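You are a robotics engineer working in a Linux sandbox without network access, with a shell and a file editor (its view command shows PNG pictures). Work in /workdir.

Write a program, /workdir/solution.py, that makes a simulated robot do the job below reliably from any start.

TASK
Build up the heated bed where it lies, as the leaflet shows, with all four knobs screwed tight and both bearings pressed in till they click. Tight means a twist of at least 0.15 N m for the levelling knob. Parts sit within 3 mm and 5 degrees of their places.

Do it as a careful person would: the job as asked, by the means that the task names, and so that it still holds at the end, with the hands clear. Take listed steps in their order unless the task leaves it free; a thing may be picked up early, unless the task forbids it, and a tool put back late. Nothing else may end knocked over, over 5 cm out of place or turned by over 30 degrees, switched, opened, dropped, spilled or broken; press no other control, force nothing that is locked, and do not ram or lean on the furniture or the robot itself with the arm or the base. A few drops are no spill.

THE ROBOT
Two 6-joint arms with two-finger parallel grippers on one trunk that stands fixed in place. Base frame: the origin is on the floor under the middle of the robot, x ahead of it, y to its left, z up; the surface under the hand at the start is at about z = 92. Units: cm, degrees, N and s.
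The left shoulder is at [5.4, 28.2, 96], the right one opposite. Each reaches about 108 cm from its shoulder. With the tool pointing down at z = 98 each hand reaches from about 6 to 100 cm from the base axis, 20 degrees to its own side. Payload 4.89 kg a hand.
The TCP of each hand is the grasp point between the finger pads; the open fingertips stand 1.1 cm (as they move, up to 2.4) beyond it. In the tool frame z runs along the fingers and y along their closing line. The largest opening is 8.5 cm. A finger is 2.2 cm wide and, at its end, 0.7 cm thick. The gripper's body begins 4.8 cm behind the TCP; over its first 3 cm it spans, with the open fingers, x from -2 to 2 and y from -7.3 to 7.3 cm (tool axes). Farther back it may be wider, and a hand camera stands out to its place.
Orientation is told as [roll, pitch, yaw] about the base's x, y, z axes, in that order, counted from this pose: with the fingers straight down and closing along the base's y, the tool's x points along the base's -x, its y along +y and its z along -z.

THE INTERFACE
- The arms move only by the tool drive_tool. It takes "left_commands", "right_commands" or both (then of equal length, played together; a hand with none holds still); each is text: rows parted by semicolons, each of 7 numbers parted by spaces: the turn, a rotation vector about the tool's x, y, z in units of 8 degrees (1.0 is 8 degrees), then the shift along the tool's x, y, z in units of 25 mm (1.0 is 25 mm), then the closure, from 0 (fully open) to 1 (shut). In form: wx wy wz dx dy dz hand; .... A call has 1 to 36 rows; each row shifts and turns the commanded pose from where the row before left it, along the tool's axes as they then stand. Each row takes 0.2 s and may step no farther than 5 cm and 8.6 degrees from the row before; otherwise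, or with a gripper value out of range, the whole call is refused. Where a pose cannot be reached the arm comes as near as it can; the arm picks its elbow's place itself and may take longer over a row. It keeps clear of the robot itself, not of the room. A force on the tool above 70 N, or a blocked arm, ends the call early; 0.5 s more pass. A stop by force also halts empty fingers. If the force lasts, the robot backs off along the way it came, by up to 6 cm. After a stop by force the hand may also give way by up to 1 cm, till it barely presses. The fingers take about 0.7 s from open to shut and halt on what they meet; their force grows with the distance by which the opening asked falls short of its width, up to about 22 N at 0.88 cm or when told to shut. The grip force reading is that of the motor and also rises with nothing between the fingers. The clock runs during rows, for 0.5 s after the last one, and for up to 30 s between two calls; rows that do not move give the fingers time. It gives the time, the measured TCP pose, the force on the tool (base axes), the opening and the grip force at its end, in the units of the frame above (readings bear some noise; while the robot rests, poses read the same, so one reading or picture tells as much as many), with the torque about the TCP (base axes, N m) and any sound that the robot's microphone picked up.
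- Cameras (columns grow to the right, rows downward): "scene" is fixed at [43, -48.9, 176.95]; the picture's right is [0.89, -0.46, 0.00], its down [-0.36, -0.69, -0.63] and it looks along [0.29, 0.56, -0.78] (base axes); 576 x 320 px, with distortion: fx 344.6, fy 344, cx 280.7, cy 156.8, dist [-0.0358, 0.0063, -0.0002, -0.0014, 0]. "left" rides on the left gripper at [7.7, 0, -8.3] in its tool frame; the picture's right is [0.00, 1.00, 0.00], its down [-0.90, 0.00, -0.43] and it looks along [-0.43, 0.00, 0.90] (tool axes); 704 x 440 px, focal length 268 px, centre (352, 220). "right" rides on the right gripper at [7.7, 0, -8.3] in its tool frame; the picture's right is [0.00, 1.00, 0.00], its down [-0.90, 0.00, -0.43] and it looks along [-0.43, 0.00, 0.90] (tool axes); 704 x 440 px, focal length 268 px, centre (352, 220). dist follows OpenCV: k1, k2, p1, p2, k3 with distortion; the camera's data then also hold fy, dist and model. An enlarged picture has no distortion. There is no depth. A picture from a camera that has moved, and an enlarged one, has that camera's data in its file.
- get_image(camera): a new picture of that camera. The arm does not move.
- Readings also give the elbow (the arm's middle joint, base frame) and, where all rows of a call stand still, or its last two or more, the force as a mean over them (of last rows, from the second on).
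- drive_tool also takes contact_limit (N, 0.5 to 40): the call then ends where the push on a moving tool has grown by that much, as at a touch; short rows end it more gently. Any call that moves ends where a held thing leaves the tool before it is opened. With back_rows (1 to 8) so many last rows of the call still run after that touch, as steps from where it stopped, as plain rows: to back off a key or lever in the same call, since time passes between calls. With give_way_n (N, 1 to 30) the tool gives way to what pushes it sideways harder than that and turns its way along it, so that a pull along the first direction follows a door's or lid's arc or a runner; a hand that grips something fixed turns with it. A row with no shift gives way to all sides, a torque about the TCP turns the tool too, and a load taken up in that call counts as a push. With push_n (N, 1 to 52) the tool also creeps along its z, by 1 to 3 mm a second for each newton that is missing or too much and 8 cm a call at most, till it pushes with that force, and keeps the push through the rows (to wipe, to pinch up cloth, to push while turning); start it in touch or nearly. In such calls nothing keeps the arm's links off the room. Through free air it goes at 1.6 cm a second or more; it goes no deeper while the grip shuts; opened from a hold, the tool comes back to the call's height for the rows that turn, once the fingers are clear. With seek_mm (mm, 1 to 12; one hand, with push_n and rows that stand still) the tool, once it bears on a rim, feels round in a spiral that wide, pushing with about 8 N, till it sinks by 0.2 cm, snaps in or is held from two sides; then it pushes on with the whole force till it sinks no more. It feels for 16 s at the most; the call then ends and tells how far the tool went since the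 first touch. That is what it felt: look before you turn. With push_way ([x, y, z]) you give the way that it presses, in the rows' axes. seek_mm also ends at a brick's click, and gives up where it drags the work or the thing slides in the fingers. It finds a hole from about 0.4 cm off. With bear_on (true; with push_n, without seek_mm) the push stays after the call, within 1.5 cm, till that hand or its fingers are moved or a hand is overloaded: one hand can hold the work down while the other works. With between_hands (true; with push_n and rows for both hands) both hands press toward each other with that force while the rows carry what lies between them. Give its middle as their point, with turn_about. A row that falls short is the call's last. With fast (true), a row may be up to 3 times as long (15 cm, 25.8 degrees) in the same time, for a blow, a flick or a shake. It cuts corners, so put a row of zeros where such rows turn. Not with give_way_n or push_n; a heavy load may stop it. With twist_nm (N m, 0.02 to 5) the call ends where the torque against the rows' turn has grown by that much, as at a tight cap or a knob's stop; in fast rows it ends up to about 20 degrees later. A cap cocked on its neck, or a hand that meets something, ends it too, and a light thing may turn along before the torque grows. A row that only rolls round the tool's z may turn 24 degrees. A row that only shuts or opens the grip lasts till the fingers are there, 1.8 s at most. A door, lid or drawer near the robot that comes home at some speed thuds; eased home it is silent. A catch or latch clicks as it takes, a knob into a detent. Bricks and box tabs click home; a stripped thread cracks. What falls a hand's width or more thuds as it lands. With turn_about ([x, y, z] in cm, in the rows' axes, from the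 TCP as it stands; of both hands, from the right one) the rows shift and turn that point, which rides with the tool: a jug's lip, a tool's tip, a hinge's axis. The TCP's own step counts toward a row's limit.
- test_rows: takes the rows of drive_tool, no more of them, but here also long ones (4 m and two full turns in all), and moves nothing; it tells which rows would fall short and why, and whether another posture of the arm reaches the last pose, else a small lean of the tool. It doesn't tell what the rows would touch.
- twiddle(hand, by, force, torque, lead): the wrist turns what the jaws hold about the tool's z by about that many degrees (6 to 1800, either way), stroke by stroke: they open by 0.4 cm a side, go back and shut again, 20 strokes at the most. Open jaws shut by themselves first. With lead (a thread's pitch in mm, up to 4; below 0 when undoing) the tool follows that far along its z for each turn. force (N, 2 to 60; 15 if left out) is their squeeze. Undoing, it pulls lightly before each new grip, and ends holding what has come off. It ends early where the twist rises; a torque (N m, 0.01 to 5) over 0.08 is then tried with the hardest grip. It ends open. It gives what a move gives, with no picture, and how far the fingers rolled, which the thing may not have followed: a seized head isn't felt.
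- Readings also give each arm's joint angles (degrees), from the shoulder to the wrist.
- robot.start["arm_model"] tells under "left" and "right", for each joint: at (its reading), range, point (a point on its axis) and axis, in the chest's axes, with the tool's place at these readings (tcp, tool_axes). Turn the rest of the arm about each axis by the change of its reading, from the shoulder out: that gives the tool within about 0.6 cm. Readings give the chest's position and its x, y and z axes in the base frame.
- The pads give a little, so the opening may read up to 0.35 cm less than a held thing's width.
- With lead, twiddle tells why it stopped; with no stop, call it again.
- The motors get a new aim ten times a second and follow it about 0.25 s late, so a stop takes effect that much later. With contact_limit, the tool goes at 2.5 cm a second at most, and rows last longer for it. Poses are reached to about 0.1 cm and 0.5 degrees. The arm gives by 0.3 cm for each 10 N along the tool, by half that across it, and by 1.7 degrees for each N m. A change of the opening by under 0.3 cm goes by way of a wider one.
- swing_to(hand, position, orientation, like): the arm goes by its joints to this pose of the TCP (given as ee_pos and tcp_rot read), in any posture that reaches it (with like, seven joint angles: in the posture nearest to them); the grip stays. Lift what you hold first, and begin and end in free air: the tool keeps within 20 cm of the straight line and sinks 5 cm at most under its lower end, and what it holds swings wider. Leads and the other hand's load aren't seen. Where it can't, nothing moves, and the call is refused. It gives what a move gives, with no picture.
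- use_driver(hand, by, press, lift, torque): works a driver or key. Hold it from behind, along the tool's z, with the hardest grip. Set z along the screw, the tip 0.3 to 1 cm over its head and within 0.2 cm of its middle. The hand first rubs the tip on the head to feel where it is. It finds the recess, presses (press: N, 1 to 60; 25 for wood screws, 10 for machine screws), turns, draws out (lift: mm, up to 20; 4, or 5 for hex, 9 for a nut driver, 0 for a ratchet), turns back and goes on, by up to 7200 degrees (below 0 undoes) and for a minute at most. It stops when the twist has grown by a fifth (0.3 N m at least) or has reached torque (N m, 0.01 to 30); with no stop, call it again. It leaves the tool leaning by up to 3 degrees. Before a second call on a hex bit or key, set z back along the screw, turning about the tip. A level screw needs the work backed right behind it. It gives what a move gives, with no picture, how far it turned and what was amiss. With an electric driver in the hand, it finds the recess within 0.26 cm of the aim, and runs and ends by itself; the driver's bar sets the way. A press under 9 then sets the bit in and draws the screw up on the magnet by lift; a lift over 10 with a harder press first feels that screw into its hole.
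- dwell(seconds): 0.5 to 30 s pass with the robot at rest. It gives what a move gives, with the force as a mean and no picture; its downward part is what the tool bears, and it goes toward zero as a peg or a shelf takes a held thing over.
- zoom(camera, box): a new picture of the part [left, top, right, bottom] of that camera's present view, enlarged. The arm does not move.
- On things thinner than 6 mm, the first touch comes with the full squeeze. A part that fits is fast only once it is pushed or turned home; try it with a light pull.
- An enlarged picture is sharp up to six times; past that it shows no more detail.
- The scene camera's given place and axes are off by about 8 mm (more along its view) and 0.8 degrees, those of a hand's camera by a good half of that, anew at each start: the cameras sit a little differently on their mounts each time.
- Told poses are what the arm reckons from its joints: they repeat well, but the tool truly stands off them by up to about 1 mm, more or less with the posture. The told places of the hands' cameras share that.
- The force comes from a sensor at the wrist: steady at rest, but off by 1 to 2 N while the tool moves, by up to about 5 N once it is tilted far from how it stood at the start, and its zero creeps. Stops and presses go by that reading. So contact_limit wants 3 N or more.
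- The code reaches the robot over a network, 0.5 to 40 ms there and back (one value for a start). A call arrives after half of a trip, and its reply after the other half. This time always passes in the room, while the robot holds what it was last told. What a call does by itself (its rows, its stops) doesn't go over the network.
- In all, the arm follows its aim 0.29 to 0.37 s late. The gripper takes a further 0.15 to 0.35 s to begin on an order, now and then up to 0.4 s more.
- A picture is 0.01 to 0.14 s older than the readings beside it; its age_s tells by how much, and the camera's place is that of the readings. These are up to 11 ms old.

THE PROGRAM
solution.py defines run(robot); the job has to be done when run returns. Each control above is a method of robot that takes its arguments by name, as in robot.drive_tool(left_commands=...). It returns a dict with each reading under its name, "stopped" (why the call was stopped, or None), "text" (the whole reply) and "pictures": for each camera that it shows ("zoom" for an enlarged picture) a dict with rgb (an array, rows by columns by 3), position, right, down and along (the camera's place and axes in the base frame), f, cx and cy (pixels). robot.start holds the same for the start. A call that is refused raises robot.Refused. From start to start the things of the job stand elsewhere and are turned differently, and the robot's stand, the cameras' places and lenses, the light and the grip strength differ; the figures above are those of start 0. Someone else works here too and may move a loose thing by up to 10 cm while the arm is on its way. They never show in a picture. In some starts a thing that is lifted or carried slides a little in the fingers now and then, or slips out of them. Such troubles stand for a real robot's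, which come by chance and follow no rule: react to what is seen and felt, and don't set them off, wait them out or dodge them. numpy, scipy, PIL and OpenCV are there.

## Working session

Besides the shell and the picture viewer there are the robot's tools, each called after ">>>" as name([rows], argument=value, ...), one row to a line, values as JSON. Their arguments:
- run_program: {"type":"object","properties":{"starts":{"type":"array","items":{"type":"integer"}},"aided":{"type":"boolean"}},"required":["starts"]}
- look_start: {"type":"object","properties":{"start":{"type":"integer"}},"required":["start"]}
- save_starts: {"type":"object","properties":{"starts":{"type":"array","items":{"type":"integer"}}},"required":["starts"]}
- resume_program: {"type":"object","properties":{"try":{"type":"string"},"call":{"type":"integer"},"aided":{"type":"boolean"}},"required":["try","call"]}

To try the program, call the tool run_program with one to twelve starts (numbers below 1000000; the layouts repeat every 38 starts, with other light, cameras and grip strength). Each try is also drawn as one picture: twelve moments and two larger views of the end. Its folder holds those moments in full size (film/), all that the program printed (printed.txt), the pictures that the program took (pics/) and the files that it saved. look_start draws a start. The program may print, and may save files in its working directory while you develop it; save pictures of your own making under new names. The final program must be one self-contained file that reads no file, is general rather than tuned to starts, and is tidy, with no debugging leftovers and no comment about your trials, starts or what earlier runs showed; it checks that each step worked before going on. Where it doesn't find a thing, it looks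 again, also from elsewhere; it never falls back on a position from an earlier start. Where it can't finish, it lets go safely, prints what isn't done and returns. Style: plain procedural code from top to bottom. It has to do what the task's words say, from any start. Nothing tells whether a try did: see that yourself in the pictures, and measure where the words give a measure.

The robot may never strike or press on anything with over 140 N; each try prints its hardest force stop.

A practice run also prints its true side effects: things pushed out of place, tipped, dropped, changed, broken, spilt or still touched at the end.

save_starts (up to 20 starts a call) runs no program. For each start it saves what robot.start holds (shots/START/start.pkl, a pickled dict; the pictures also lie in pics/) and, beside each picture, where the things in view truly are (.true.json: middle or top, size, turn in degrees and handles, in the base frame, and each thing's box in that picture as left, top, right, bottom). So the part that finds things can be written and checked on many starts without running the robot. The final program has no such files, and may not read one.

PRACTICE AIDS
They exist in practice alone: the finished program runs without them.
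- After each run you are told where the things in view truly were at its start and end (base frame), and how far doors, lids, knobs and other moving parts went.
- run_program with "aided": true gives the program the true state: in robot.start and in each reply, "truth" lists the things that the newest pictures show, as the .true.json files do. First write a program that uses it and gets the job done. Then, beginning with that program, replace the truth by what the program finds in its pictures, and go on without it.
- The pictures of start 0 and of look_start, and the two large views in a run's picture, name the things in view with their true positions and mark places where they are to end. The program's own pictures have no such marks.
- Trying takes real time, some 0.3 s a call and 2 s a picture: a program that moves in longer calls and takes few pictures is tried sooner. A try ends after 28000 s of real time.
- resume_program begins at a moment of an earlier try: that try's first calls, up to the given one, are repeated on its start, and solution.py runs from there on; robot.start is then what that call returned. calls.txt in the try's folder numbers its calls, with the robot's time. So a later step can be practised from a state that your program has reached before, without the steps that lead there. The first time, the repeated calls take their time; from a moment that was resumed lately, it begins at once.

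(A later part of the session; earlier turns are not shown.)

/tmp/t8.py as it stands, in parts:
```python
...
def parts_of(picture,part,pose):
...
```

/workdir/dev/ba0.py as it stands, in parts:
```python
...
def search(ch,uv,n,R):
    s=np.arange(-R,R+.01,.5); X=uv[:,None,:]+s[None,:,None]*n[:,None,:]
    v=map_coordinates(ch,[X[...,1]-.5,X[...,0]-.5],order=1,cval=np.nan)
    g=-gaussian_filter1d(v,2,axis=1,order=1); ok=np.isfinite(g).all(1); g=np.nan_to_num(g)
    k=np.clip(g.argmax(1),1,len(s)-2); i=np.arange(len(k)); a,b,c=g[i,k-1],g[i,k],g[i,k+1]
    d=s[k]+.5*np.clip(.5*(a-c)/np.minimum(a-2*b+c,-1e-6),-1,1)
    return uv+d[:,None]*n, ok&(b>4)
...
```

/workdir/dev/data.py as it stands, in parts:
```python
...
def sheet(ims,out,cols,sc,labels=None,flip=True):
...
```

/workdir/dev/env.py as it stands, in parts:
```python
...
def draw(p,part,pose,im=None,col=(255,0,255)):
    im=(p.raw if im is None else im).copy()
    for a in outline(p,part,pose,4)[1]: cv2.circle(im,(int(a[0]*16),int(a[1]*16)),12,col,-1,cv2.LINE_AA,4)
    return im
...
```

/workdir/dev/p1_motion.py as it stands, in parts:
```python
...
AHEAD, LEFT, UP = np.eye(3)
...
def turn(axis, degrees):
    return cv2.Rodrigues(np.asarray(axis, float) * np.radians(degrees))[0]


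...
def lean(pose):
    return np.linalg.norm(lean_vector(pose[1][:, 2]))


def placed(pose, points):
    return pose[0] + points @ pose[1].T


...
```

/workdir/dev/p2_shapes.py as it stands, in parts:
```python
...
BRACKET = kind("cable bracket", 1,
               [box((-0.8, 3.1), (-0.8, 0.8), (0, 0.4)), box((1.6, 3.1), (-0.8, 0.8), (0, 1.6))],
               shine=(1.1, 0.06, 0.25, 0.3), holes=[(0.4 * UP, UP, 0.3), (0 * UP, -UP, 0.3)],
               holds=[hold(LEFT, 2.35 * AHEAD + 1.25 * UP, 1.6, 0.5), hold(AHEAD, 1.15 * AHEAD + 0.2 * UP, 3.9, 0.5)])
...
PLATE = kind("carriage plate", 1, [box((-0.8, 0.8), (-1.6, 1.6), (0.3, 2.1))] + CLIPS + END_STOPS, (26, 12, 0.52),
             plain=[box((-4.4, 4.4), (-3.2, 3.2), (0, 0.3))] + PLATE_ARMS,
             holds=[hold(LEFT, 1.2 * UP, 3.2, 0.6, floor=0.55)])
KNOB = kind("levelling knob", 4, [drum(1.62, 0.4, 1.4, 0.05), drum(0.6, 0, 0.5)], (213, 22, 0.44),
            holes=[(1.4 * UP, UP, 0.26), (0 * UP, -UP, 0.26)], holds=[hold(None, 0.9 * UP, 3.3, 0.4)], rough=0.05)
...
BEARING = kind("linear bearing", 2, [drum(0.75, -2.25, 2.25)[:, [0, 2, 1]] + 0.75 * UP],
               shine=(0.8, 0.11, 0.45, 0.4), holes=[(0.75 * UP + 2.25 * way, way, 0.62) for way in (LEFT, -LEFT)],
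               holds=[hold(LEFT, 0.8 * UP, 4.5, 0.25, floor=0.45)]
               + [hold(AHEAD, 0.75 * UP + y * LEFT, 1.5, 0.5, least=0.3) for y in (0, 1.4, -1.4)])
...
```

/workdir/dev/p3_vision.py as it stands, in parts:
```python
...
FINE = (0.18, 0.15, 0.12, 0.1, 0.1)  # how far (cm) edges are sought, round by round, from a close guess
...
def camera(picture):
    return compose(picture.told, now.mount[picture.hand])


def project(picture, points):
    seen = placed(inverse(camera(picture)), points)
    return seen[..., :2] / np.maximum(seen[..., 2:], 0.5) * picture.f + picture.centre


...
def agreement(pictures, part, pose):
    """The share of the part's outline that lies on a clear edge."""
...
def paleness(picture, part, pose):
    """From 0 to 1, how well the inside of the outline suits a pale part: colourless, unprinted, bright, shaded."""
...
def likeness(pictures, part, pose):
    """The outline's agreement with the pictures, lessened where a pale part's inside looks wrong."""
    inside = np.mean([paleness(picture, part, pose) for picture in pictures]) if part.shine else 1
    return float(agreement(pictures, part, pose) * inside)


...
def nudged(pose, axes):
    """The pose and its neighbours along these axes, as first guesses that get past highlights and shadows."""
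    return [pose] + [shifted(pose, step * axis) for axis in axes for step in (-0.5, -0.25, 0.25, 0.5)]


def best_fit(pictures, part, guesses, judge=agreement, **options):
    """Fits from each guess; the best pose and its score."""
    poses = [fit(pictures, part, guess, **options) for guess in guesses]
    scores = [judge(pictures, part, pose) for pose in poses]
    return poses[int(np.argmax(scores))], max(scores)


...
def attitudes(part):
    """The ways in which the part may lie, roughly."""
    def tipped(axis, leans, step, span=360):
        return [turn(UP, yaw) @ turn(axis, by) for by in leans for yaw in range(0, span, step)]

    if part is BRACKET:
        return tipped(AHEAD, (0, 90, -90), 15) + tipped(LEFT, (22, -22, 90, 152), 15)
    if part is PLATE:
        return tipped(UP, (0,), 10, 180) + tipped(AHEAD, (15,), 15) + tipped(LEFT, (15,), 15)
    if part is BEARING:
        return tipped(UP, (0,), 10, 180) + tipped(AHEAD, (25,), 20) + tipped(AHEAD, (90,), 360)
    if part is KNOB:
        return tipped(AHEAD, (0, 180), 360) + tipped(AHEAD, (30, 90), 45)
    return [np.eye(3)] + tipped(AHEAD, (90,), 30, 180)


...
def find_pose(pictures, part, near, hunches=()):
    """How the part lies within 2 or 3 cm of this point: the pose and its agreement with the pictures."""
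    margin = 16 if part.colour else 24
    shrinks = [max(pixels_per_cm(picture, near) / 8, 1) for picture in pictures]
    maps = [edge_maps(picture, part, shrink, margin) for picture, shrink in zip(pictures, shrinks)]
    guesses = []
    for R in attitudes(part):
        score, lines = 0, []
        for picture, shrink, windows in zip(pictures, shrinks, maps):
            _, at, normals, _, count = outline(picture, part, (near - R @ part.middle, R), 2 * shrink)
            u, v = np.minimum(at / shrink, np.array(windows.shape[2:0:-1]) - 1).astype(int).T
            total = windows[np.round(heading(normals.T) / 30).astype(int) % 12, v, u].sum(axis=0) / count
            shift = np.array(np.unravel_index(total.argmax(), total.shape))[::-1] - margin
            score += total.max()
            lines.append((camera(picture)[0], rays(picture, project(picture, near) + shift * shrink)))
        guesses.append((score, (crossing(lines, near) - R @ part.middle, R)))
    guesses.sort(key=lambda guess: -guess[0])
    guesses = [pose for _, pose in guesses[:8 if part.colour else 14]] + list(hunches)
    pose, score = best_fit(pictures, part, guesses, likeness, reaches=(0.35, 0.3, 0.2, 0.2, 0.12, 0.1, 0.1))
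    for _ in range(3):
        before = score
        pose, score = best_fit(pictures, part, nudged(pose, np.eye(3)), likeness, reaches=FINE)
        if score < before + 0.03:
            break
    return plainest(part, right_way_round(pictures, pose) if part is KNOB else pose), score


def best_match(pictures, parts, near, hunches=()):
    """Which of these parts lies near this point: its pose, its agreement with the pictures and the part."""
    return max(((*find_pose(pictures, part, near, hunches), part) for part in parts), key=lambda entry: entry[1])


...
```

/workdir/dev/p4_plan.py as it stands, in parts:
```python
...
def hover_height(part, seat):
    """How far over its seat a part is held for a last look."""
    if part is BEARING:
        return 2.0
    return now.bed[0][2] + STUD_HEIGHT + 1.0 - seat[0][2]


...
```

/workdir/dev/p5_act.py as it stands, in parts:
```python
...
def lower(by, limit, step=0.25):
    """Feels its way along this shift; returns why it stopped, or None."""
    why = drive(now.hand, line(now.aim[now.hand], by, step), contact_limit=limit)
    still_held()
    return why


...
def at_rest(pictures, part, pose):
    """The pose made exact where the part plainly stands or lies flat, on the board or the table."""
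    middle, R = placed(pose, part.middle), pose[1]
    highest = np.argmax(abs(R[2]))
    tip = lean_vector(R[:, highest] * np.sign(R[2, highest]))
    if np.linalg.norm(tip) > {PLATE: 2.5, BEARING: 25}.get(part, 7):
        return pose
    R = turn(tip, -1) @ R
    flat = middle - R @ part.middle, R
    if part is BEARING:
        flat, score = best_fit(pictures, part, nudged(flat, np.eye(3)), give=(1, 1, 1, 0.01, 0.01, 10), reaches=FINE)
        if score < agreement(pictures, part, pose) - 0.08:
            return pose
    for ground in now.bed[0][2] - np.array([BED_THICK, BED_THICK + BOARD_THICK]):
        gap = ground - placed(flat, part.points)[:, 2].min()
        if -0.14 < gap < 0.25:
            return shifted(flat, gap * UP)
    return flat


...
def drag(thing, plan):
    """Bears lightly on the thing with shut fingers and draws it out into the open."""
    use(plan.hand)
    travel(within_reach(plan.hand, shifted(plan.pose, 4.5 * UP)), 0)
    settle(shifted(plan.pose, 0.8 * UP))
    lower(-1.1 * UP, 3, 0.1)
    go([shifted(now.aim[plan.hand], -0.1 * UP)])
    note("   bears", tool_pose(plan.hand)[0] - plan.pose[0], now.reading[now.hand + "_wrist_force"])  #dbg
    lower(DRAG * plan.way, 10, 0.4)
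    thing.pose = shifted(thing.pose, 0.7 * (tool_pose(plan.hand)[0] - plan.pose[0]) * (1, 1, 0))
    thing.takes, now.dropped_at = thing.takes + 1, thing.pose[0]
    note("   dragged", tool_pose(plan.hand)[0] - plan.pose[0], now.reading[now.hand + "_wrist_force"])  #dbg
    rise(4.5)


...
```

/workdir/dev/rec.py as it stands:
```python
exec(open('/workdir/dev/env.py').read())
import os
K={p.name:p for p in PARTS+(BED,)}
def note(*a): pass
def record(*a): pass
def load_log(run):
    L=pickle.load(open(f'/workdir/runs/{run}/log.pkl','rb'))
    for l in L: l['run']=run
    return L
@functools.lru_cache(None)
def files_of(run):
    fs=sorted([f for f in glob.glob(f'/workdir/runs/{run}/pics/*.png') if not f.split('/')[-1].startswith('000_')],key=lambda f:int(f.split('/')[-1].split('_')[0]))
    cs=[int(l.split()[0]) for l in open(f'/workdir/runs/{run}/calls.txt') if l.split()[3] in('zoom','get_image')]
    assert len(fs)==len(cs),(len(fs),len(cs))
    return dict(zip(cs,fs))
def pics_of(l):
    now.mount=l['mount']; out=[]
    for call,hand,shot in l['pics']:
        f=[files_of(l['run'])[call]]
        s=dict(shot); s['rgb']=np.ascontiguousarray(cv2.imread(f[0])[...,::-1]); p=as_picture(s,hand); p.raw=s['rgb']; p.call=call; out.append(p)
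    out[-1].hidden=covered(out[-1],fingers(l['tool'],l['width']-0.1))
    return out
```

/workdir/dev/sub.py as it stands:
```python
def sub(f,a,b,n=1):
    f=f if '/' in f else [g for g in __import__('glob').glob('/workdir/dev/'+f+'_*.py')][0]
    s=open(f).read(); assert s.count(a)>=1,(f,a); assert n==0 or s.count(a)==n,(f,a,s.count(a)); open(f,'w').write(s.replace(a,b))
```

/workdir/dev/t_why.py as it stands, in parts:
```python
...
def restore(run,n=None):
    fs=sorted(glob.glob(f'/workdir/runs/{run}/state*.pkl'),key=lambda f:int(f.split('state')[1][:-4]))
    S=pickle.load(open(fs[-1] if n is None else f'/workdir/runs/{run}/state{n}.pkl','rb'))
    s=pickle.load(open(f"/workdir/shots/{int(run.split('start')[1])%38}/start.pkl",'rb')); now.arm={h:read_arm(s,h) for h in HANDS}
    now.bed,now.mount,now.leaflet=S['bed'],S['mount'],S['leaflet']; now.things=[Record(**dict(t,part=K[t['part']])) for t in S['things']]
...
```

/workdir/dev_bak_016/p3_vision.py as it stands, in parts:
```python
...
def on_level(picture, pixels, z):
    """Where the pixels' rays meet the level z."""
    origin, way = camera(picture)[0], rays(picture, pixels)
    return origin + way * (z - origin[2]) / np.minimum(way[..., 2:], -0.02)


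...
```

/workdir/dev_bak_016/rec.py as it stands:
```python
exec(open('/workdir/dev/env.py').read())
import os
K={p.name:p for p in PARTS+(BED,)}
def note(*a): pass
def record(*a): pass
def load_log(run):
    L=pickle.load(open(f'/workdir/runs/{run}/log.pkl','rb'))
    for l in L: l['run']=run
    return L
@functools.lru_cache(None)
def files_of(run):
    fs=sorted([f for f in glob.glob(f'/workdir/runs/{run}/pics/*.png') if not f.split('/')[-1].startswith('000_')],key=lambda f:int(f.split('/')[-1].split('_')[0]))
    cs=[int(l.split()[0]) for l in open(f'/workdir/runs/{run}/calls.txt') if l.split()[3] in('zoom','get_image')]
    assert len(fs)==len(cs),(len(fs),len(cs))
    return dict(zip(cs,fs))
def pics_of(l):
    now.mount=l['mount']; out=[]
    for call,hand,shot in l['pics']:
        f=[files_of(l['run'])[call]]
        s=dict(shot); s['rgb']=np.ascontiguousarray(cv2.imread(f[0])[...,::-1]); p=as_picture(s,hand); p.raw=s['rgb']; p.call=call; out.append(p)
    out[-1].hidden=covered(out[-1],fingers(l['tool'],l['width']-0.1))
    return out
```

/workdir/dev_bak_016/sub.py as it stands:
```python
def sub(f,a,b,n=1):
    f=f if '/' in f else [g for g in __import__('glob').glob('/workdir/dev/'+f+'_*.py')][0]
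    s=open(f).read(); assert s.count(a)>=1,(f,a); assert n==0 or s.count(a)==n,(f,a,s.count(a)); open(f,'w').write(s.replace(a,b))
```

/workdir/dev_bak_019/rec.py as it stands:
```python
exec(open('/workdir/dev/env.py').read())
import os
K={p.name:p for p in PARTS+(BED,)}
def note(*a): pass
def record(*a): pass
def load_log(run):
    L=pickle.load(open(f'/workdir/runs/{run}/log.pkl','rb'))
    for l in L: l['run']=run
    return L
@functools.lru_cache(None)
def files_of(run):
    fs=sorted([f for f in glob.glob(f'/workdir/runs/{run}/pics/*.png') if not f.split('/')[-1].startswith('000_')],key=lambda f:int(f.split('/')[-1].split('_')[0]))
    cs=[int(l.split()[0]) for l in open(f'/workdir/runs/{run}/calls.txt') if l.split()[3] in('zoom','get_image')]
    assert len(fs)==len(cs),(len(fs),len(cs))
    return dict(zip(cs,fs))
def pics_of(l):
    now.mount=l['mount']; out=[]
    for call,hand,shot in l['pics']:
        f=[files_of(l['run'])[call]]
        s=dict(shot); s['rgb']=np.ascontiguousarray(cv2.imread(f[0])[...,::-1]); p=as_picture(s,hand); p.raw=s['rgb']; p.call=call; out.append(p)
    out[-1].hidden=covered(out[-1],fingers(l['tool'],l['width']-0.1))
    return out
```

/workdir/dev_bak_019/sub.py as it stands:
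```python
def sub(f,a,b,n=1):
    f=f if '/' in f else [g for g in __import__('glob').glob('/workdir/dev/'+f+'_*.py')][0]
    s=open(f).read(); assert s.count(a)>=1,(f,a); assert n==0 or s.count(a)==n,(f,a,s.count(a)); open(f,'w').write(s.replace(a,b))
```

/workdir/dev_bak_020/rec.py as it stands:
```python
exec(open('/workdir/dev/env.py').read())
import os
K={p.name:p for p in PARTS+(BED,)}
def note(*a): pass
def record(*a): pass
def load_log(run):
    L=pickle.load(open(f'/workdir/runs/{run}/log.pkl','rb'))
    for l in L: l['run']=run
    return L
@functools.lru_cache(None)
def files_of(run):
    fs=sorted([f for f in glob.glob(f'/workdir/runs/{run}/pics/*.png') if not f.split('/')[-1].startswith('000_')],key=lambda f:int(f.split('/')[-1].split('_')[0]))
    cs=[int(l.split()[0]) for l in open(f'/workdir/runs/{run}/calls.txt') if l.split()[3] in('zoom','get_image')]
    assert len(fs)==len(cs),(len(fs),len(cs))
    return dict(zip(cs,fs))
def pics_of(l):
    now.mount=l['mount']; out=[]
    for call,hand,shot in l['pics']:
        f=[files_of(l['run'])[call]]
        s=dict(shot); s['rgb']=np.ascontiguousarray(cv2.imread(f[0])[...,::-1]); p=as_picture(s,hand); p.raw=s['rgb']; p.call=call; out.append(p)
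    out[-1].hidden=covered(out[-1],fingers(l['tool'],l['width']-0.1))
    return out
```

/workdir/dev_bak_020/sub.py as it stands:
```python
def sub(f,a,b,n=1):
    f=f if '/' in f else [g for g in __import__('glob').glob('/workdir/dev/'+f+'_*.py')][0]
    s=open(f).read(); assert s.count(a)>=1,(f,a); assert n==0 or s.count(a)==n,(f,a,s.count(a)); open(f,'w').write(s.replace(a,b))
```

View /workdir/tmp_b.png

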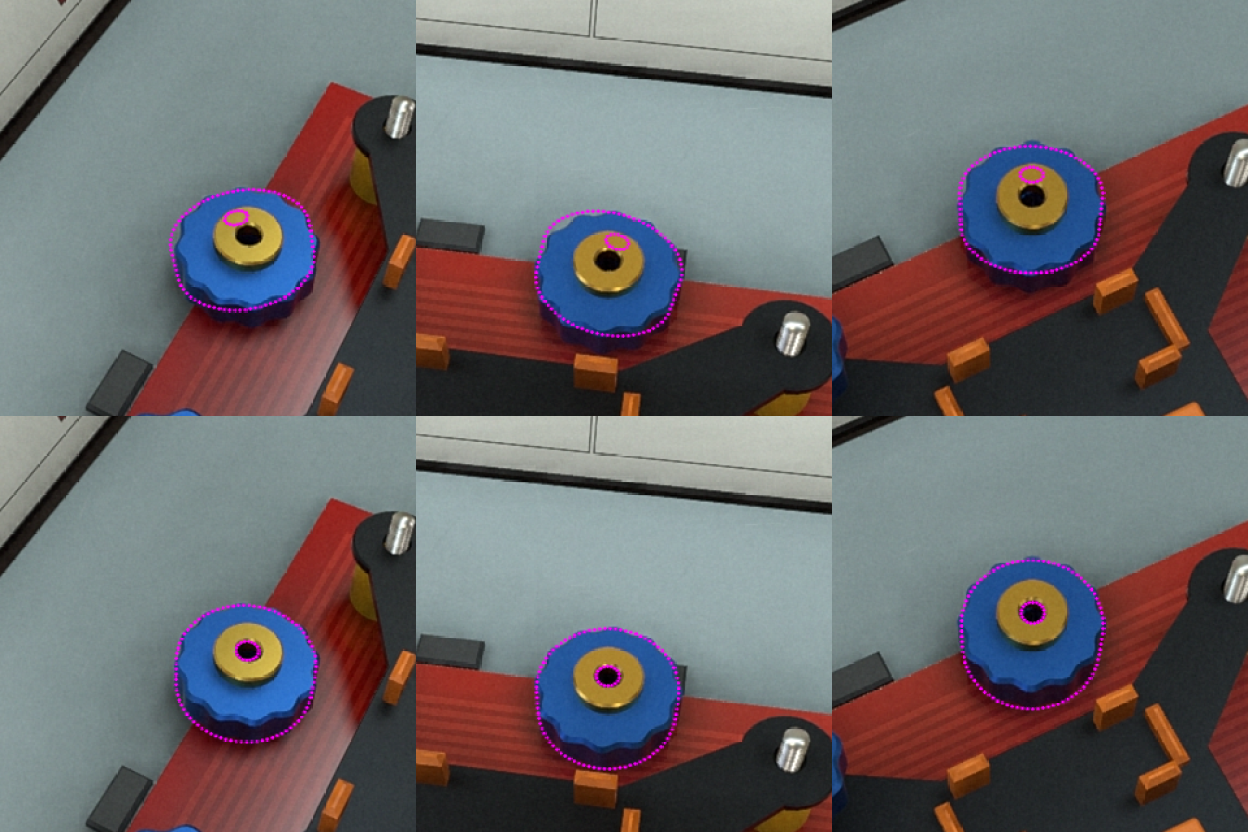

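```bash
cd /workdir; cat > /tmp/f3.py <<'EOF'
exec(open('dev/sub.py').read())
sub('p5','''    if np.linalg.norm(tip) > {PLATE: 2.5, BEARING: 25}.get(part, 7):
        return pose''','''    hard_to_see = part is BEARING or (part is KNOB and R[2, 2] < -0.5)
    if np.linalg.norm(tip) > (25 if hard_to_see else 2.5 if part is PLATE else 7):
        return pose''')
sub('p5','''    if part is BEARING:
        flat, score = best_fit(pictures, part, nudged(flat, np.eye(3)), give=(1, 1, 1, 0.01, 0.01, 10), reaches=FINE)
        if score < agreement(pictures, part, pose) - 0.08:''','''    if hard_to_see:
        flat, score = best_fit(pictures, part, nudged(flat, np.eye(3)), give=(1, 1, 1, 0.01, 0.01, 10), reaches=FINE)
        if score < agreement(pictures, part, pose) - 0.1:''')
sub('p5','lower(-1.1 * UP, 3, 0.1)','lower(-1.5 * UP, 3, 0.1)')
EOF
python /tmp/f3.py; cat > /tmp/t10.py <<'EOF'
exec(open('/workdir/dev/t_why.py').read().split("if __name__")[0])
import re
def truth(run,l):
    txt=open(f'/workdir/runs/{run}/log.txt').read().splitlines()
    c=l['pics'][-1][0]; t=[x for x in txt if f' c{c} ' in x and l['tag'] in x][0]
    m=re.search(r'true \[([^\]]*)\] (\S+)',t)
    if not m: return None,None
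    return placed(l['pose'],K[l['part']].middle)-np.array(m.group(1).split(),float), m.group(2)
if __name__=='__main__':
  for run,cs in (('020_start58',(294,320,504,574)),('020_start65',(540,648,858,917,1050)),('020_start163',None),('020_start72',(401,))):
    restore(run); L=[l for l in load_log(run) if l['tag']=='examine']
    if cs is None: cs=[l['pics'][-1][0] for l in L if l['pics'][-1][0]>=465][:5]
    for c in cs:
        l=[l for l in L if l['pics'][-1][0]==c][0]; ps=pics_of(l); part=K[l['part']]; tr,tilt=truth(run,l)
        t0=time.time(); pose,score,seen=best_match(ps,[part] if part.colour else [BRACKET,BEARING],placed(l['pose'],part.middle)); r=at_rest(ps,seen,pose)
        print(run,c,part.name[:6],'old %.2f lean %.0f'%(l['score'],lean(l['pose'])),'| new',seen.name[:6],'%.2f lean %.0f rest %.0f'%(score,lean(pose),lean(r)),'err',None if tr is None else (placed(r,seen.middle)-tr).round(2),'true tilt',tilt,'%.1fs'%(time.time()-t0))
EOF
python /tmp/t10.py
```

```text
020_start58 294 levell old 0.71 lean 159 | new levell 0.71 lean 159 rest 180 err [-0.06  0.06 -0.01] true tilt 180 0.7s
020_start58 320 levell old 0.70 lean 160 | new levell 0.70 lean 160 rest 180 err [-0.03  0.04 -0.04] true tilt 180 0.6s
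020_start58 504 levell old 0.51 lean 105 | new levell 0.71 lean 159 rest 180 err [-0.    0.03 -0.07] true tilt 180 0.4s
020_start58 574 levell old 0.72 lean 160 | new levell 0.73 lean 160 rest 180 err [-0.05  0.08 -0.02] true tilt 180 0.6s
020_start65 540 linear old 0.65 lean 3 | new linear 0.57 lean 2 rest 0 err [ 0.31  0.64 -0.84] true tilt 62 1.6s
020_start65 648 linear old 0.55 lean 32 | new linear 0.44 lean 31 rest 31 err [-0.2   0.12  0.32] true tilt 62 2.3s
020_start65 858 linear old 0.56 lean 0 | new linear 0.77 lean 0 rest 0 err [ 0.03  0.06 -0.04] true tilt 80 2.3s
020_start65 917 linear old 0.43 lean 1 | new linear 0.81 lean 1 rest 0 err [ 0.04  0.18 -0.05] true tilt 80 2.3s
020_start65 1050 linear old 0.42 lean 1 | new linear 0.77 lean 1 rest 0 err [ 0.04  0.18 -0.04] true tilt 80 2.6s
020_start163 465 linear old 0.25 lean 1 | new linear 0.63 lean 89 rest 90 err [-0.02  0.02  0.06] true tilt 90 2.2s
020_start163 469 linear old 0.22 lean 4 | new linear 0.59 lean 89 rest 90 err [-0.02  0.01  0.06] true tilt 90 1.6s
020_start163 473 linear old 0.29 lean 8 | new linear 0.60 lean 89 rest 90 err [-0.03  0.    0.06] true tilt 90 2.2s
020_start163 477 linear old 0.32 lean 12 | new linear 0.65 lean 90 rest 90 err [-0.03  0.01  0.06] true tilt 90 2.3s
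020_start163 551 linear old 0.18 lean 18 | new linear 0.29 lean 2 rest 0 err [-10.42   4.06  -2.45] true tilt 11 1.9s
020_start72 401 linear old 0.89 lean 0 | new linear 0.90 lean 0 rest 0 err [ 0.02 -0.05  0.03] true tilt 124 1.9s
```

```bash
cd /workdir; cat > /tmp/t11.py <<'EOF'
exec(open('/tmp/t10.py').read().split("if __name__")[0])
exec(open('/tmp/t8.py').read().split("if __name__")[0].split('\n',1)[1])
ims=[]
for run,cs in (('020_start65',(540,648)),('020_start163',(465,469))):
    restore(run); L=[l for l in load_log(run) if l['tag']=='examine']
    for c in cs:
        l=[l for l in L if l['pics'][-1][0]==c][0]; ps=pics_of(l); part=K[l['part']]; tr,tilt=truth(run,l)
        pose,score=find_pose(ps,BEARING,tr)
        print(run,c,score,lean(pose),placed(pose,BEARING.middle)-tr)
        for p in ps[:2]:
            print('   agr %.2f pale %.2f'%(agreement([p],BEARING,pose),paleness(p,BEARING,pose)),parts_of(p,BEARING,pose).round(2))
            ims.append(draw(p,BEARING,pose)[60:380,190:510])
sheet(ims,'tmp_b.png',4,1.2)
EOF
python /tmp/t11.py
```

```text
Traceback (most recent call last):
  File "/tmp/t11.py", line 1, in <module>
    exec(open('/tmp/t10.py').read().split("if __name__")[0])
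    ~~~~^^^^^^^^^^^^^^^^^^^^^^^^^^^^^^^^^^^^^^^^^^^^^^^^^^^^
  File "<string>", line 1
    exec(open('/workdir/dev/t_why.py').read().split("
                                                    ^
SyntaxError: unterminated string literal (detected at line 1)
```

View /workdir/tmp_b.png

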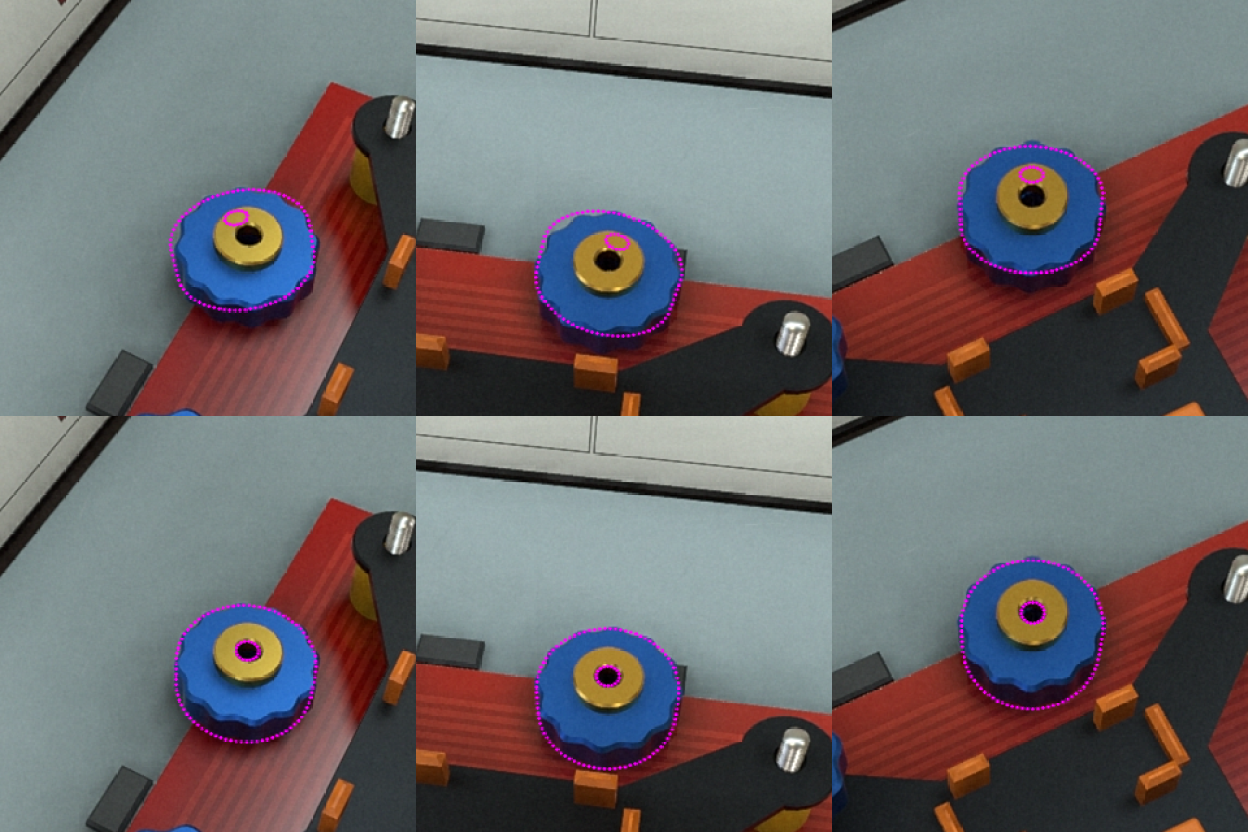

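```bash
cd /workdir; sed -i "1s/.*/exec(open('\/tmp\/t10.py').read().rsplit('if __name__==',1)[0])/" /tmp/t11.py; python /tmp/t11.py
```

```text
020_start65 540 0.580132880382632 2.2254969235201325 [ 0.302  0.625 -0.83 ]
   agr 0.47 pale 1.00 [0.13 0.   0.26 0.83 0.26]
   agr 0.76 pale 0.86 [0.04 0.   0.01 0.9  0.09]
020_start65 648 0.429752051507793 27.72485227501169 [-0.249  0.099  0.722]
   agr 0.46 pale 1.00 [0.19 0.   0.29 0.86 0.3 ]
   agr 0.42 pale 1.00 [0.3  0.01 0.2  0.83 0.24]
020_start163 465 0.630902047140439 89.05832353976693 [-0.013  0.014  0.052]
   agr 0.63 pale 1.00 [0.16 0.01 0.1  0.82 0.24]
   agr 0.66 pale 1.00 [0.05 0.01 0.08 0.81 0.21]
020_start163 469 0.5973240155732621 89.11964388869612 [-0.006  0.013  0.055]
   agr 0.62 pale 1.00 [0.16 0.01 0.1  0.81 0.23]
   agr 0.58 pale 1.00 [0.04 0.   0.09 0.82 0.23]
```

View /workdir/tmp_b.png

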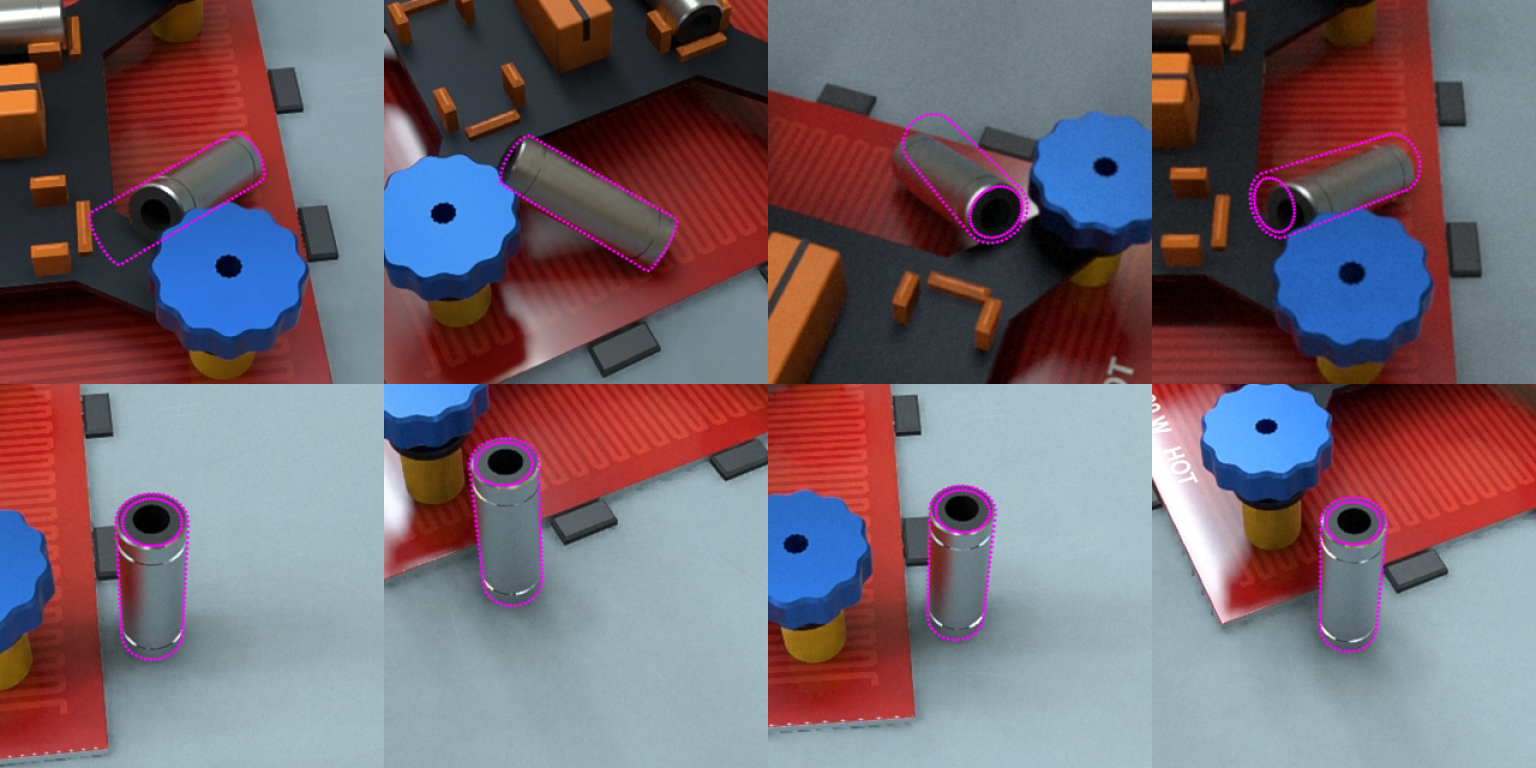

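```bash
cd /workdir; python - <<'EOF'
exec(open('dev/sub.py').read())
sub('p3','tipped(AHEAD, (25,), 20)','tipped(AHEAD, (25, 48), 20)')
EOF
python /tmp/t11.py; cat > /tmp/t12.py <<'EOF'
exec(open('/tmp/t10.py').read().rsplit('if __name__==',1)[0])
rows=[]
runs=[d.split('/')[-1] for d in sorted(glob.glob('/workdir/runs/020_*')+glob.glob('/workdir/runs/017_*'))][int(sys.argv[1])::2]
rng=np.random.default_rng(0)
for run in runs:
    restore(run); L=[l for l in load_log(run) if l['tag'] in('examine','identify') and K[l['part']].shine]
    if len(L)>26: L=[L[i] for i in sorted(rng.choice(len(L),26,replace=False))]
    for l in L:
        ps=pics_of(l); part=K[l['part']]; tr,tilt=truth(run,l); mid=placed(l['pose'],part.middle)
        near=mid if l['tag']=='examine' else on_level(ps[0],project(ps[0],mid),93.5)
        pose,score,seen=best_match(ps,[BRACKET,BEARING],near)
        e0=99 if tr is None else np.linalg.norm((mid-tr)[:2]); e1=99 if tr is None else np.linalg.norm((placed(pose,seen.middle)-tr)[:2])
        print(run,l['pics'][-1][0],l['tag'],part.name[:5],'%.2f %.1f'%(l['score'],e0),seen.name[:5],'%.2f %.1f %.0f'%(score,e1,lean(pose)),flush=True)
EOF
grep -n "def on_level" -r dev/*.py | head -2
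```

```text
020_start65 540 0.580132880382632 2.2254969235201325 [ 0.302  0.625 -0.83 ]
   agr 0.47 pale 1.00 [0.13 0.   0.26 0.83 0.26]
   agr 0.76 pale 0.86 [0.04 0.   0.01 0.9  0.09]
020_start65 648 0.47882406613872613 42.99230046011136 [-0.385  0.273  0.941]
   agr 0.50 pale 1.00 [0.31 0.01 0.17 0.87 0.26]
   agr 0.50 pale 1.00 [0.36 0.   0.15 0.82 0.22]
020_start163 465 0.630902047140439 89.05832353976693 [-0.013  0.014  0.052]
   agr 0.63 pale 1.00 [0.16 0.01 0.1  0.82 0.24]
   agr 0.66 pale 1.00 [0.05 0.01 0.08 0.81 0.21]
020_start163 469 0.5973240155732621 89.11964388869612 [-0.006  0.013  0.055]
   agr 0.62 pale 1.00 [0.16 0.01 0.1  0.81 0.23]
   agr 0.58 pale 1.00 [0.04 0.   0.09 0.82 0.23]
```

```bash
cd /workdir; cat > /tmp/t13.py <<'EOF'
exec(open('/tmp/t10.py').read().rsplit('if __name__==',1)[0])
run='020_start65'; restore(run); L=[l for l in load_log(run) if l['tag']=='examine']
ims=[]
for c in (540,648):
    l=[l for l in L if l['pics'][-1][0]==c][0]; ps=pics_of(l); tr,tilt=truth(run,l)
    G=[(tr-R@BEARING.middle,R) for R in [turn(UP,y)@turn(AHEAD,a) for a in (20,30,40,50) for y in range(0,360,15)]]
    pose,s=best_fit(ps,BEARING,G,likeness,reaches=FINE)
    print(c,s,lean(pose),placed(pose,BEARING.middle)-tr,[round(agreement([p],BEARING,pose),2) for p in ps])
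    ims+=[draw(p,BEARING,pose)[60:380,190:510] for p in ps]
sheet(ims,'tmp_b.png',3,1.2)
EOF
python /tmp/t13.py
```

```text
540 0.6235609057538002 32.40483328300148 [ 0.058  0.118 -0.044] [0.52, 0.75]
648 0.5014574029267868 31.851980161005663 [-0.013  0.059  0.04 ] [0.6, 0.42, 0.49]
```

View /workdir/tmp_b.png

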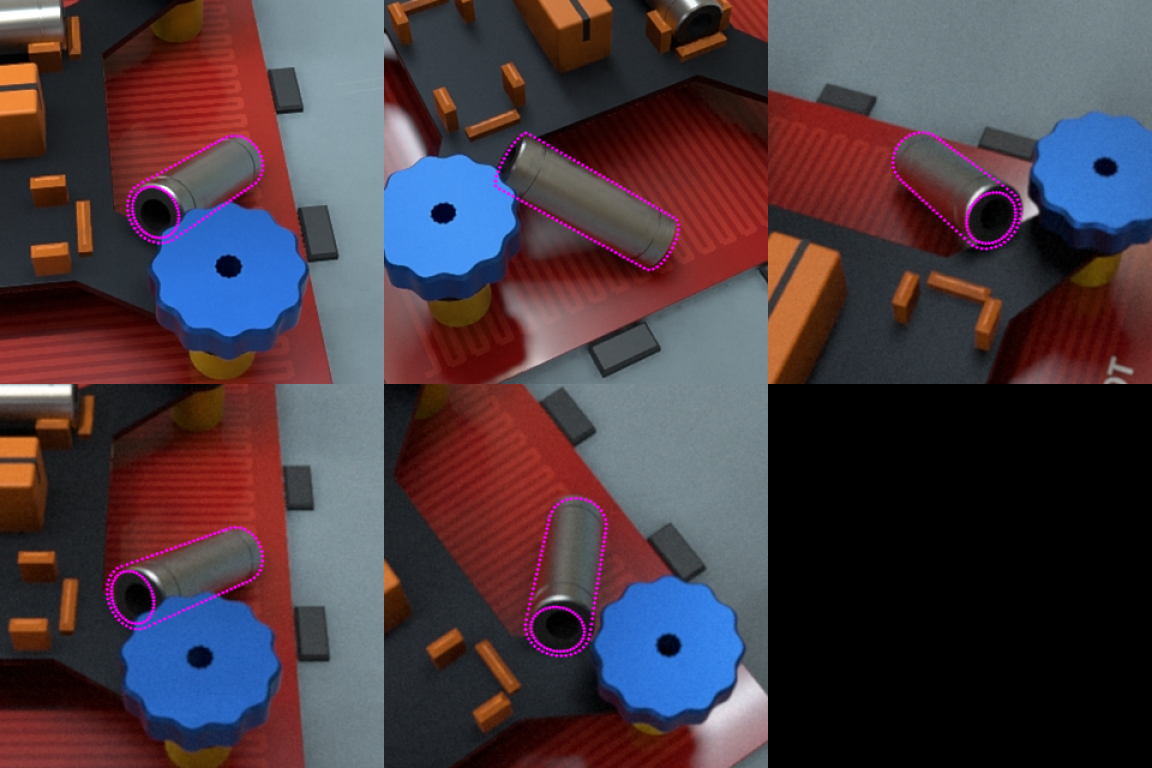

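```bash
cd /workdir; python - <<'EOF'
exec(open('dev/sub.py').read())
sub('p3','tipped(AHEAD, (25, 48), 20)','tipped(AHEAD, (30,), 15)')
EOF
sed -i 's/        pose,score=find_pose(ps,BEARING,tr)/        now.things=[t for t in now.things if t.fitted]; ps=[allow_for_others(p,BEARING) for p in ps]; pose,score=find_pose(ps,BEARING,tr)/' /tmp/t11.py; python /tmp/t11.py
sed -i 's/on_level(ps\[0\],project(ps\[0\],mid),93.5)/(lambda o,d:o+d*(93.5-o[2])\/d[2])(camera(ps[0])[0],mid-camera(ps[0])[0])/' /tmp/t12.py
(timeout 560 python /tmp/t12.py 0 > /tmp/o0.txt 2>&1 &) ; timeout 560 python /tmp/t12.py 1 > /tmp/o1.txt 2>&1; sleep 5; wc -l /tmp/o0.txt /tmp/o1.txt; tail -3 /tmp/o0.txt
```

```text
020_start65 540 0.7658787928317428 32.460007207598224 [-0.008  0.119  0.042]
   agr 0.61 pale 1.00 [0.17 0.01 0.25 0.85 0.27]
   agr 0.93 pale 1.00 [0.08 0.02 0.03 0.9  0.12]
020_start65 648 0.5815065416503766 31.435592692092715 [-0.01   0.084  0.144]
   agr 0.72 pale 1.00 [0.31 0.01 0.29 0.84 0.28]
   agr 0.45 pale 1.00 [0.23 0.   0.21 0.84 0.25]
020_start163 465 0.630902047140439 89.05832353976693 [-0.013  0.014  0.052]
   agr 0.63 pale 1.00 [0.16 0.01 0.1  0.82 0.24]
   agr 0.66 pale 1.00 [0.05 0.01 0.08 0.81 0.21]
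020_start163 469 0.5973240155732621 89.11964388869612 [-0.006  0.013  0.055]
   agr 0.62 pale 1.00 [0.16 0.01 0.1  0.81 0.23]
   agr 0.58 pale 1.00 [0.04 0.   0.09 0.82 0.23]
  243 /tmp/o0.txt
  257 /tmp/o1.txt
  500 total
020_start75 547 identify linea 0.35 8.8 linea 0.48 9.1 31
020_start75 548 identify linea 0.37 7.5 linea 0.14 7.2 3
020_start75 549 identify linea 0.29 8.1 linea 0.13 7.7 4
```

```bash
cd /workdir; cat /tmp/o0.txt /tmp/o1.txt | python -c "
import sys,numpy as np
R=[l.split() for l in sys.stdin]
for tag in('identify','examine'):
  for ok in(True,False):
    A=[r for r in R if r[2]==tag and (float(r[8])<1.3)==ok]
    B=[r for r in R if r[2]==tag and (float(r[5])<1.3)==ok]
    print(tag,ok,'new',len(A),np.percentile([float(r[7]) for r in A],[0,5,25,50,75,90,97,100]).round(2),'old',len(B),np.percentile([float(r[4]) for r in B],[0,5,25,50,75,90,97,100]).round(2))
print('false, new high:')
for r in R:
    if float(r[8])>=1.3 and float(r[7])>0.58: print(*r)
print('true, lowered:')
for r in R:
    if float(r[5])<1.3 and (float(r[7])<float(r[4])-0.1 or r[3]!=r[6]): print(*r)
"
```

```text
identify True new 97 [0.56 0.72 0.79 0.81 0.86 0.92 0.95 0.97] old 81 [0.19 0.55 0.79 0.81 0.88 0.93 0.95 0.98]
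identify False new 264 [0.   0.05 0.24 0.37 0.56 0.68 0.74 0.87] old 280 [0.   0.   0.01 0.27 0.36 0.49 0.67 0.85]
examine True new 128 [0.42 0.64 0.79 0.84 0.87 0.89 0.92 0.93] old 126 [0.4  0.68 0.81 0.84 0.88 0.89 0.92 0.93]
examine False new 11 [0.16 0.18 0.26 0.28 0.36 0.41 0.47 0.49] old 13 [0.12 0.13 0.2  0.24 0.33 0.38 0.42 0.44]
false, new high:
017_start0 39 identify cable 0.64 38.1 cable 0.64 38.2 142
017_start15 41 identify cable 0.03 23.2 linea 0.72 23.5 15
017_start15 58 identify cable 0.68 47.8 cable 0.68 48.4 89
017_start15 72 identify cable 0.75 48.7 cable 0.64 48.6 88
017_start15 88 identify cable 0.73 50.7 cable 0.61 48.7 91
017_start19 410 identify linea 0.37 13.0 cable 0.68 9.6 90
017_start19 433 identify linea 0.31 36.1 linea 0.83 42.0 13
017_start19 435 identify linea 0.35 11.1 cable 0.67 8.5 79
017_start19 445 identify linea 0.34 13.2 cable 0.67 8.6 91
017_start27 41 identify cable 0.66 23.0 cable 0.65 22.9 93
017_start27 43 identify cable 0.70 17.3 cable 0.70 17.3 88
020_start125 497 identify linea 0.32 7.6 cable 0.61 8.3 90
020_start125 552 identify linea 0.33 14.6 cable 0.64 16.8 90
020_start125 569 identify linea 0.37 13.8 cable 0.70 17.0 88
020_start125 614 identify linea 0.30 8.2 linea 0.64 5.9 2
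020_start54 367 identify linea 0.28 8.7 cable 0.64 10.4 92
020_start54 368 identify linea 0.31 9.3 cable 0.65 12.3 88
020_start54 383 identify linea 0.30 11.6 cable 0.64 11.8 89
020_start54 384 identify linea 0.33 9.8 cable 0.64 12.1 89
020_start54 394 identify linea 0.33 7.4 cable 0.68 11.5 88
020_start54 395 identify linea 0.28 8.1 cable 0.60 11.0 90
020_start54 410 identify linea 0.32 11.7 cable 0.62 11.5 88
020_start54 416 identify linea 0.00 6.5 cable 0.66 1.7 83
020_start54 421 identify linea 0.66 13.2 linea 0.61 13.0 1
020_start54 422 identify linea 0.65 13.2 linea 0.60 12.9 5
020_start54 434 identify linea 0.47 30.3 linea 0.68 27.0 11
020_start54 437 identify linea 0.25 11.6 linea 0.61 12.6 4
020_start69 398 identify linea 0.33 15.0 cable 0.66 18.1 88
020_start69 402 identify linea 0.62 12.7 linea 0.85 12.2 7
020_start69 403 identify linea 0.84 12.7 linea 0.87 12.5 8
020_start69 416 identify linea 0.22 7.5 cable 0.73 3.7 31
020_start69 426 identify linea 0.75 14.2 cable 0.77 12.8 166
020_start69 427 identify linea 0.54 14.3 cable 0.78 12.7 169
020_start75 495 identify linea 0.38 8.2 cable 0.68 11.2 89
020_start75 496 identify linea 0.30 8.9 cable 0.68 11.3 88
017_start10 547 identify linea 0.31 10.0 cable 0.70 11.7 89
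017_start10 567 identify linea 0.38 8.7 cable 0.66 10.9 91
017_start10 571 identify linea 0.34 9.9 cable 0.67 12.3 89
017_start10 724 identify linea 0.29 8.4 cable 0.64 11.3 90
017_start16 352 identify linea 0.34 5.6 cable 0.63 8.7 90
017_start16 512 identify linea 0.74 21.6 linea 0.77 22.1 5
017_start3 556 identify linea 0.36 4.6 cable 0.66 3.9 23
017_start3 610 identify linea 0.37 4.9 cable 0.65 4.1 23
017_start3 691 identify linea 0.37 5.1 linea 0.70 7.4 14
017_start3 709 identify linea 0.35 6.5 cable 0.70 4.0 143
017_start3 745 identify linea 0.30 4.7 linea 0.68 6.5 13
017_start3 812 identify linea 0.60 2.4 linea 0.81 1.8 6
020_start163 591 identify linea 0.56 2.1 linea 0.70 1.6 87
020_start163 618 identify linea 0.51 4.5 linea 0.59 4.8 32
020_start163 704 identify linea 0.22 10.4 cable 0.73 11.5 89
020_start163 1131 identify linea 0.38 3.3 linea 0.61 1.8 20
020_start163 1684 identify linea 0.35 5.4 linea 0.60 1.4 99
020_start49 331 identify linea 0.29 6.1 linea 0.61 9.0 17
020_start65 944 identify linea 0.46 25.2 cable 0.60 23.8 88
020_start65 1423 identify linea 0.46 25.2 cable 0.59 23.8 88
020_start65 1610 identify linea 0.44 5.9 cable 0.77 7.0 88
020_start65 1897 identify linea 0.30 8.6 cable 0.73 6.6 89
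020_start65 2205 identify linea 0.72 12.4 linea 0.74 12.8 27
020_start72 447 identify linea 0.41 10.9 cable 0.63 15.0 28
020_start72 514 identify linea 0.20 14.7 linea 0.73 18.1 28
true, lowered:
017_start32 397 examine linea 0.75 0.1 linea 0.42 0.3 30
020_start41 46 examine linea 0.89 0.1 linea 0.78 0.1 6
020_start61 365 examine linea 0.82 0.1 linea 0.53 0.1 25
017_start16 542 identify linea 0.87 1.1 linea 0.76 0.8 17
017_start26 39 identify cable 0.93 0.7 cable 0.75 0.7 91
017_start6 434 identify linea 0.98 0.3 linea 0.75 0.2 29
017_start6 459 examine linea 0.85 0.1 linea 0.72 0.2 10
```

```bash
cd /workdir; python - <<'EOF'
exec(open('dev/sub.py').read())
sub('p3','''    guesses.sort(key=lambda guess: -guess[0])
    guesses = [pose for _, pose in guesses[:8 if part.colour else 14]] + list(hunches)
''','''    ranked, count = [pose for _, pose in sorted(guesses, key=lambda guess: -guess[0])], 8 if part.colour else 14
    guesses = ranked[:count] + [pose for pose in ranked[count:] if lean(pose) < 1][:count - 4] + list(hunches)
''')
EOF
cat > /tmp/t14.py <<'EOF'
exec(open('/tmp/t10.py').read().rsplit('if __name__==',1)[0])
for run,c in (('017_start32',397),('020_start41',46),('020_start61',365),('017_start16',542),('017_start26',39),('017_start6',434),('017_start6',459)):
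    restore(run); l=[l for l in load_log(run) if l['tag'] in('examine','identify') and l['pics'][-1][0]==c][0]
    ps=pics_of(l); part=K[l['part']]; tr,tilt=truth(run,l); mid=placed(l['pose'],part.middle)
    near=mid if l['tag']=='examine' else (lambda o,d:o+d*(93.5-o[2])/d[2])(camera(ps[0])[0],mid-camera(ps[0])[0])
    t0=time.time(); pose,score,seen=best_match(ps,[part],near)
    print(run,c,l['tag'],'%.2f %.0f'%(l['score'],lean(l['pose'])),'| %.2f %.0f'%(score,lean(pose)),(placed(pose,part.middle)-tr).round(2),'%.1fs'%(time.time()-t0), 'old pose now %.2f'%likeness(ps,part,l['pose']))
EOF
python /tmp/t14.py
```

```text
017_start32 397 examine 0.75 4 | 0.42 30 [ 0.26 -0.17 -0.38] 1.6s old pose now 0.65
020_start41 46 examine 0.89 0 | 0.78 6 [-0.05  0.02 -0.06] 1.1s old pose now 0.89
020_start61 365 examine 0.82 1 | 0.53 25 [ 0.09 -0.01 -0.2 ] 1.4s old pose now 0.83
017_start16 542 identify 0.87 3 | 0.76 17 [-0.11  0.83  0.28] 0.6s old pose now 0.73
017_start26 39 identify 0.93 1 | 0.75 91 [-0.25 -0.67  0.57] 0.7s old pose now 0.93
017_start6 434 identify 0.98 4 | 0.75 29 [0.02 0.2  0.06] 0.5s old pose now 0.98
017_start6 459 examine 0.85 3 | 0.72 10 [ 0.15  0.13 -0.31] 1.6s old pose now 0.86
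```

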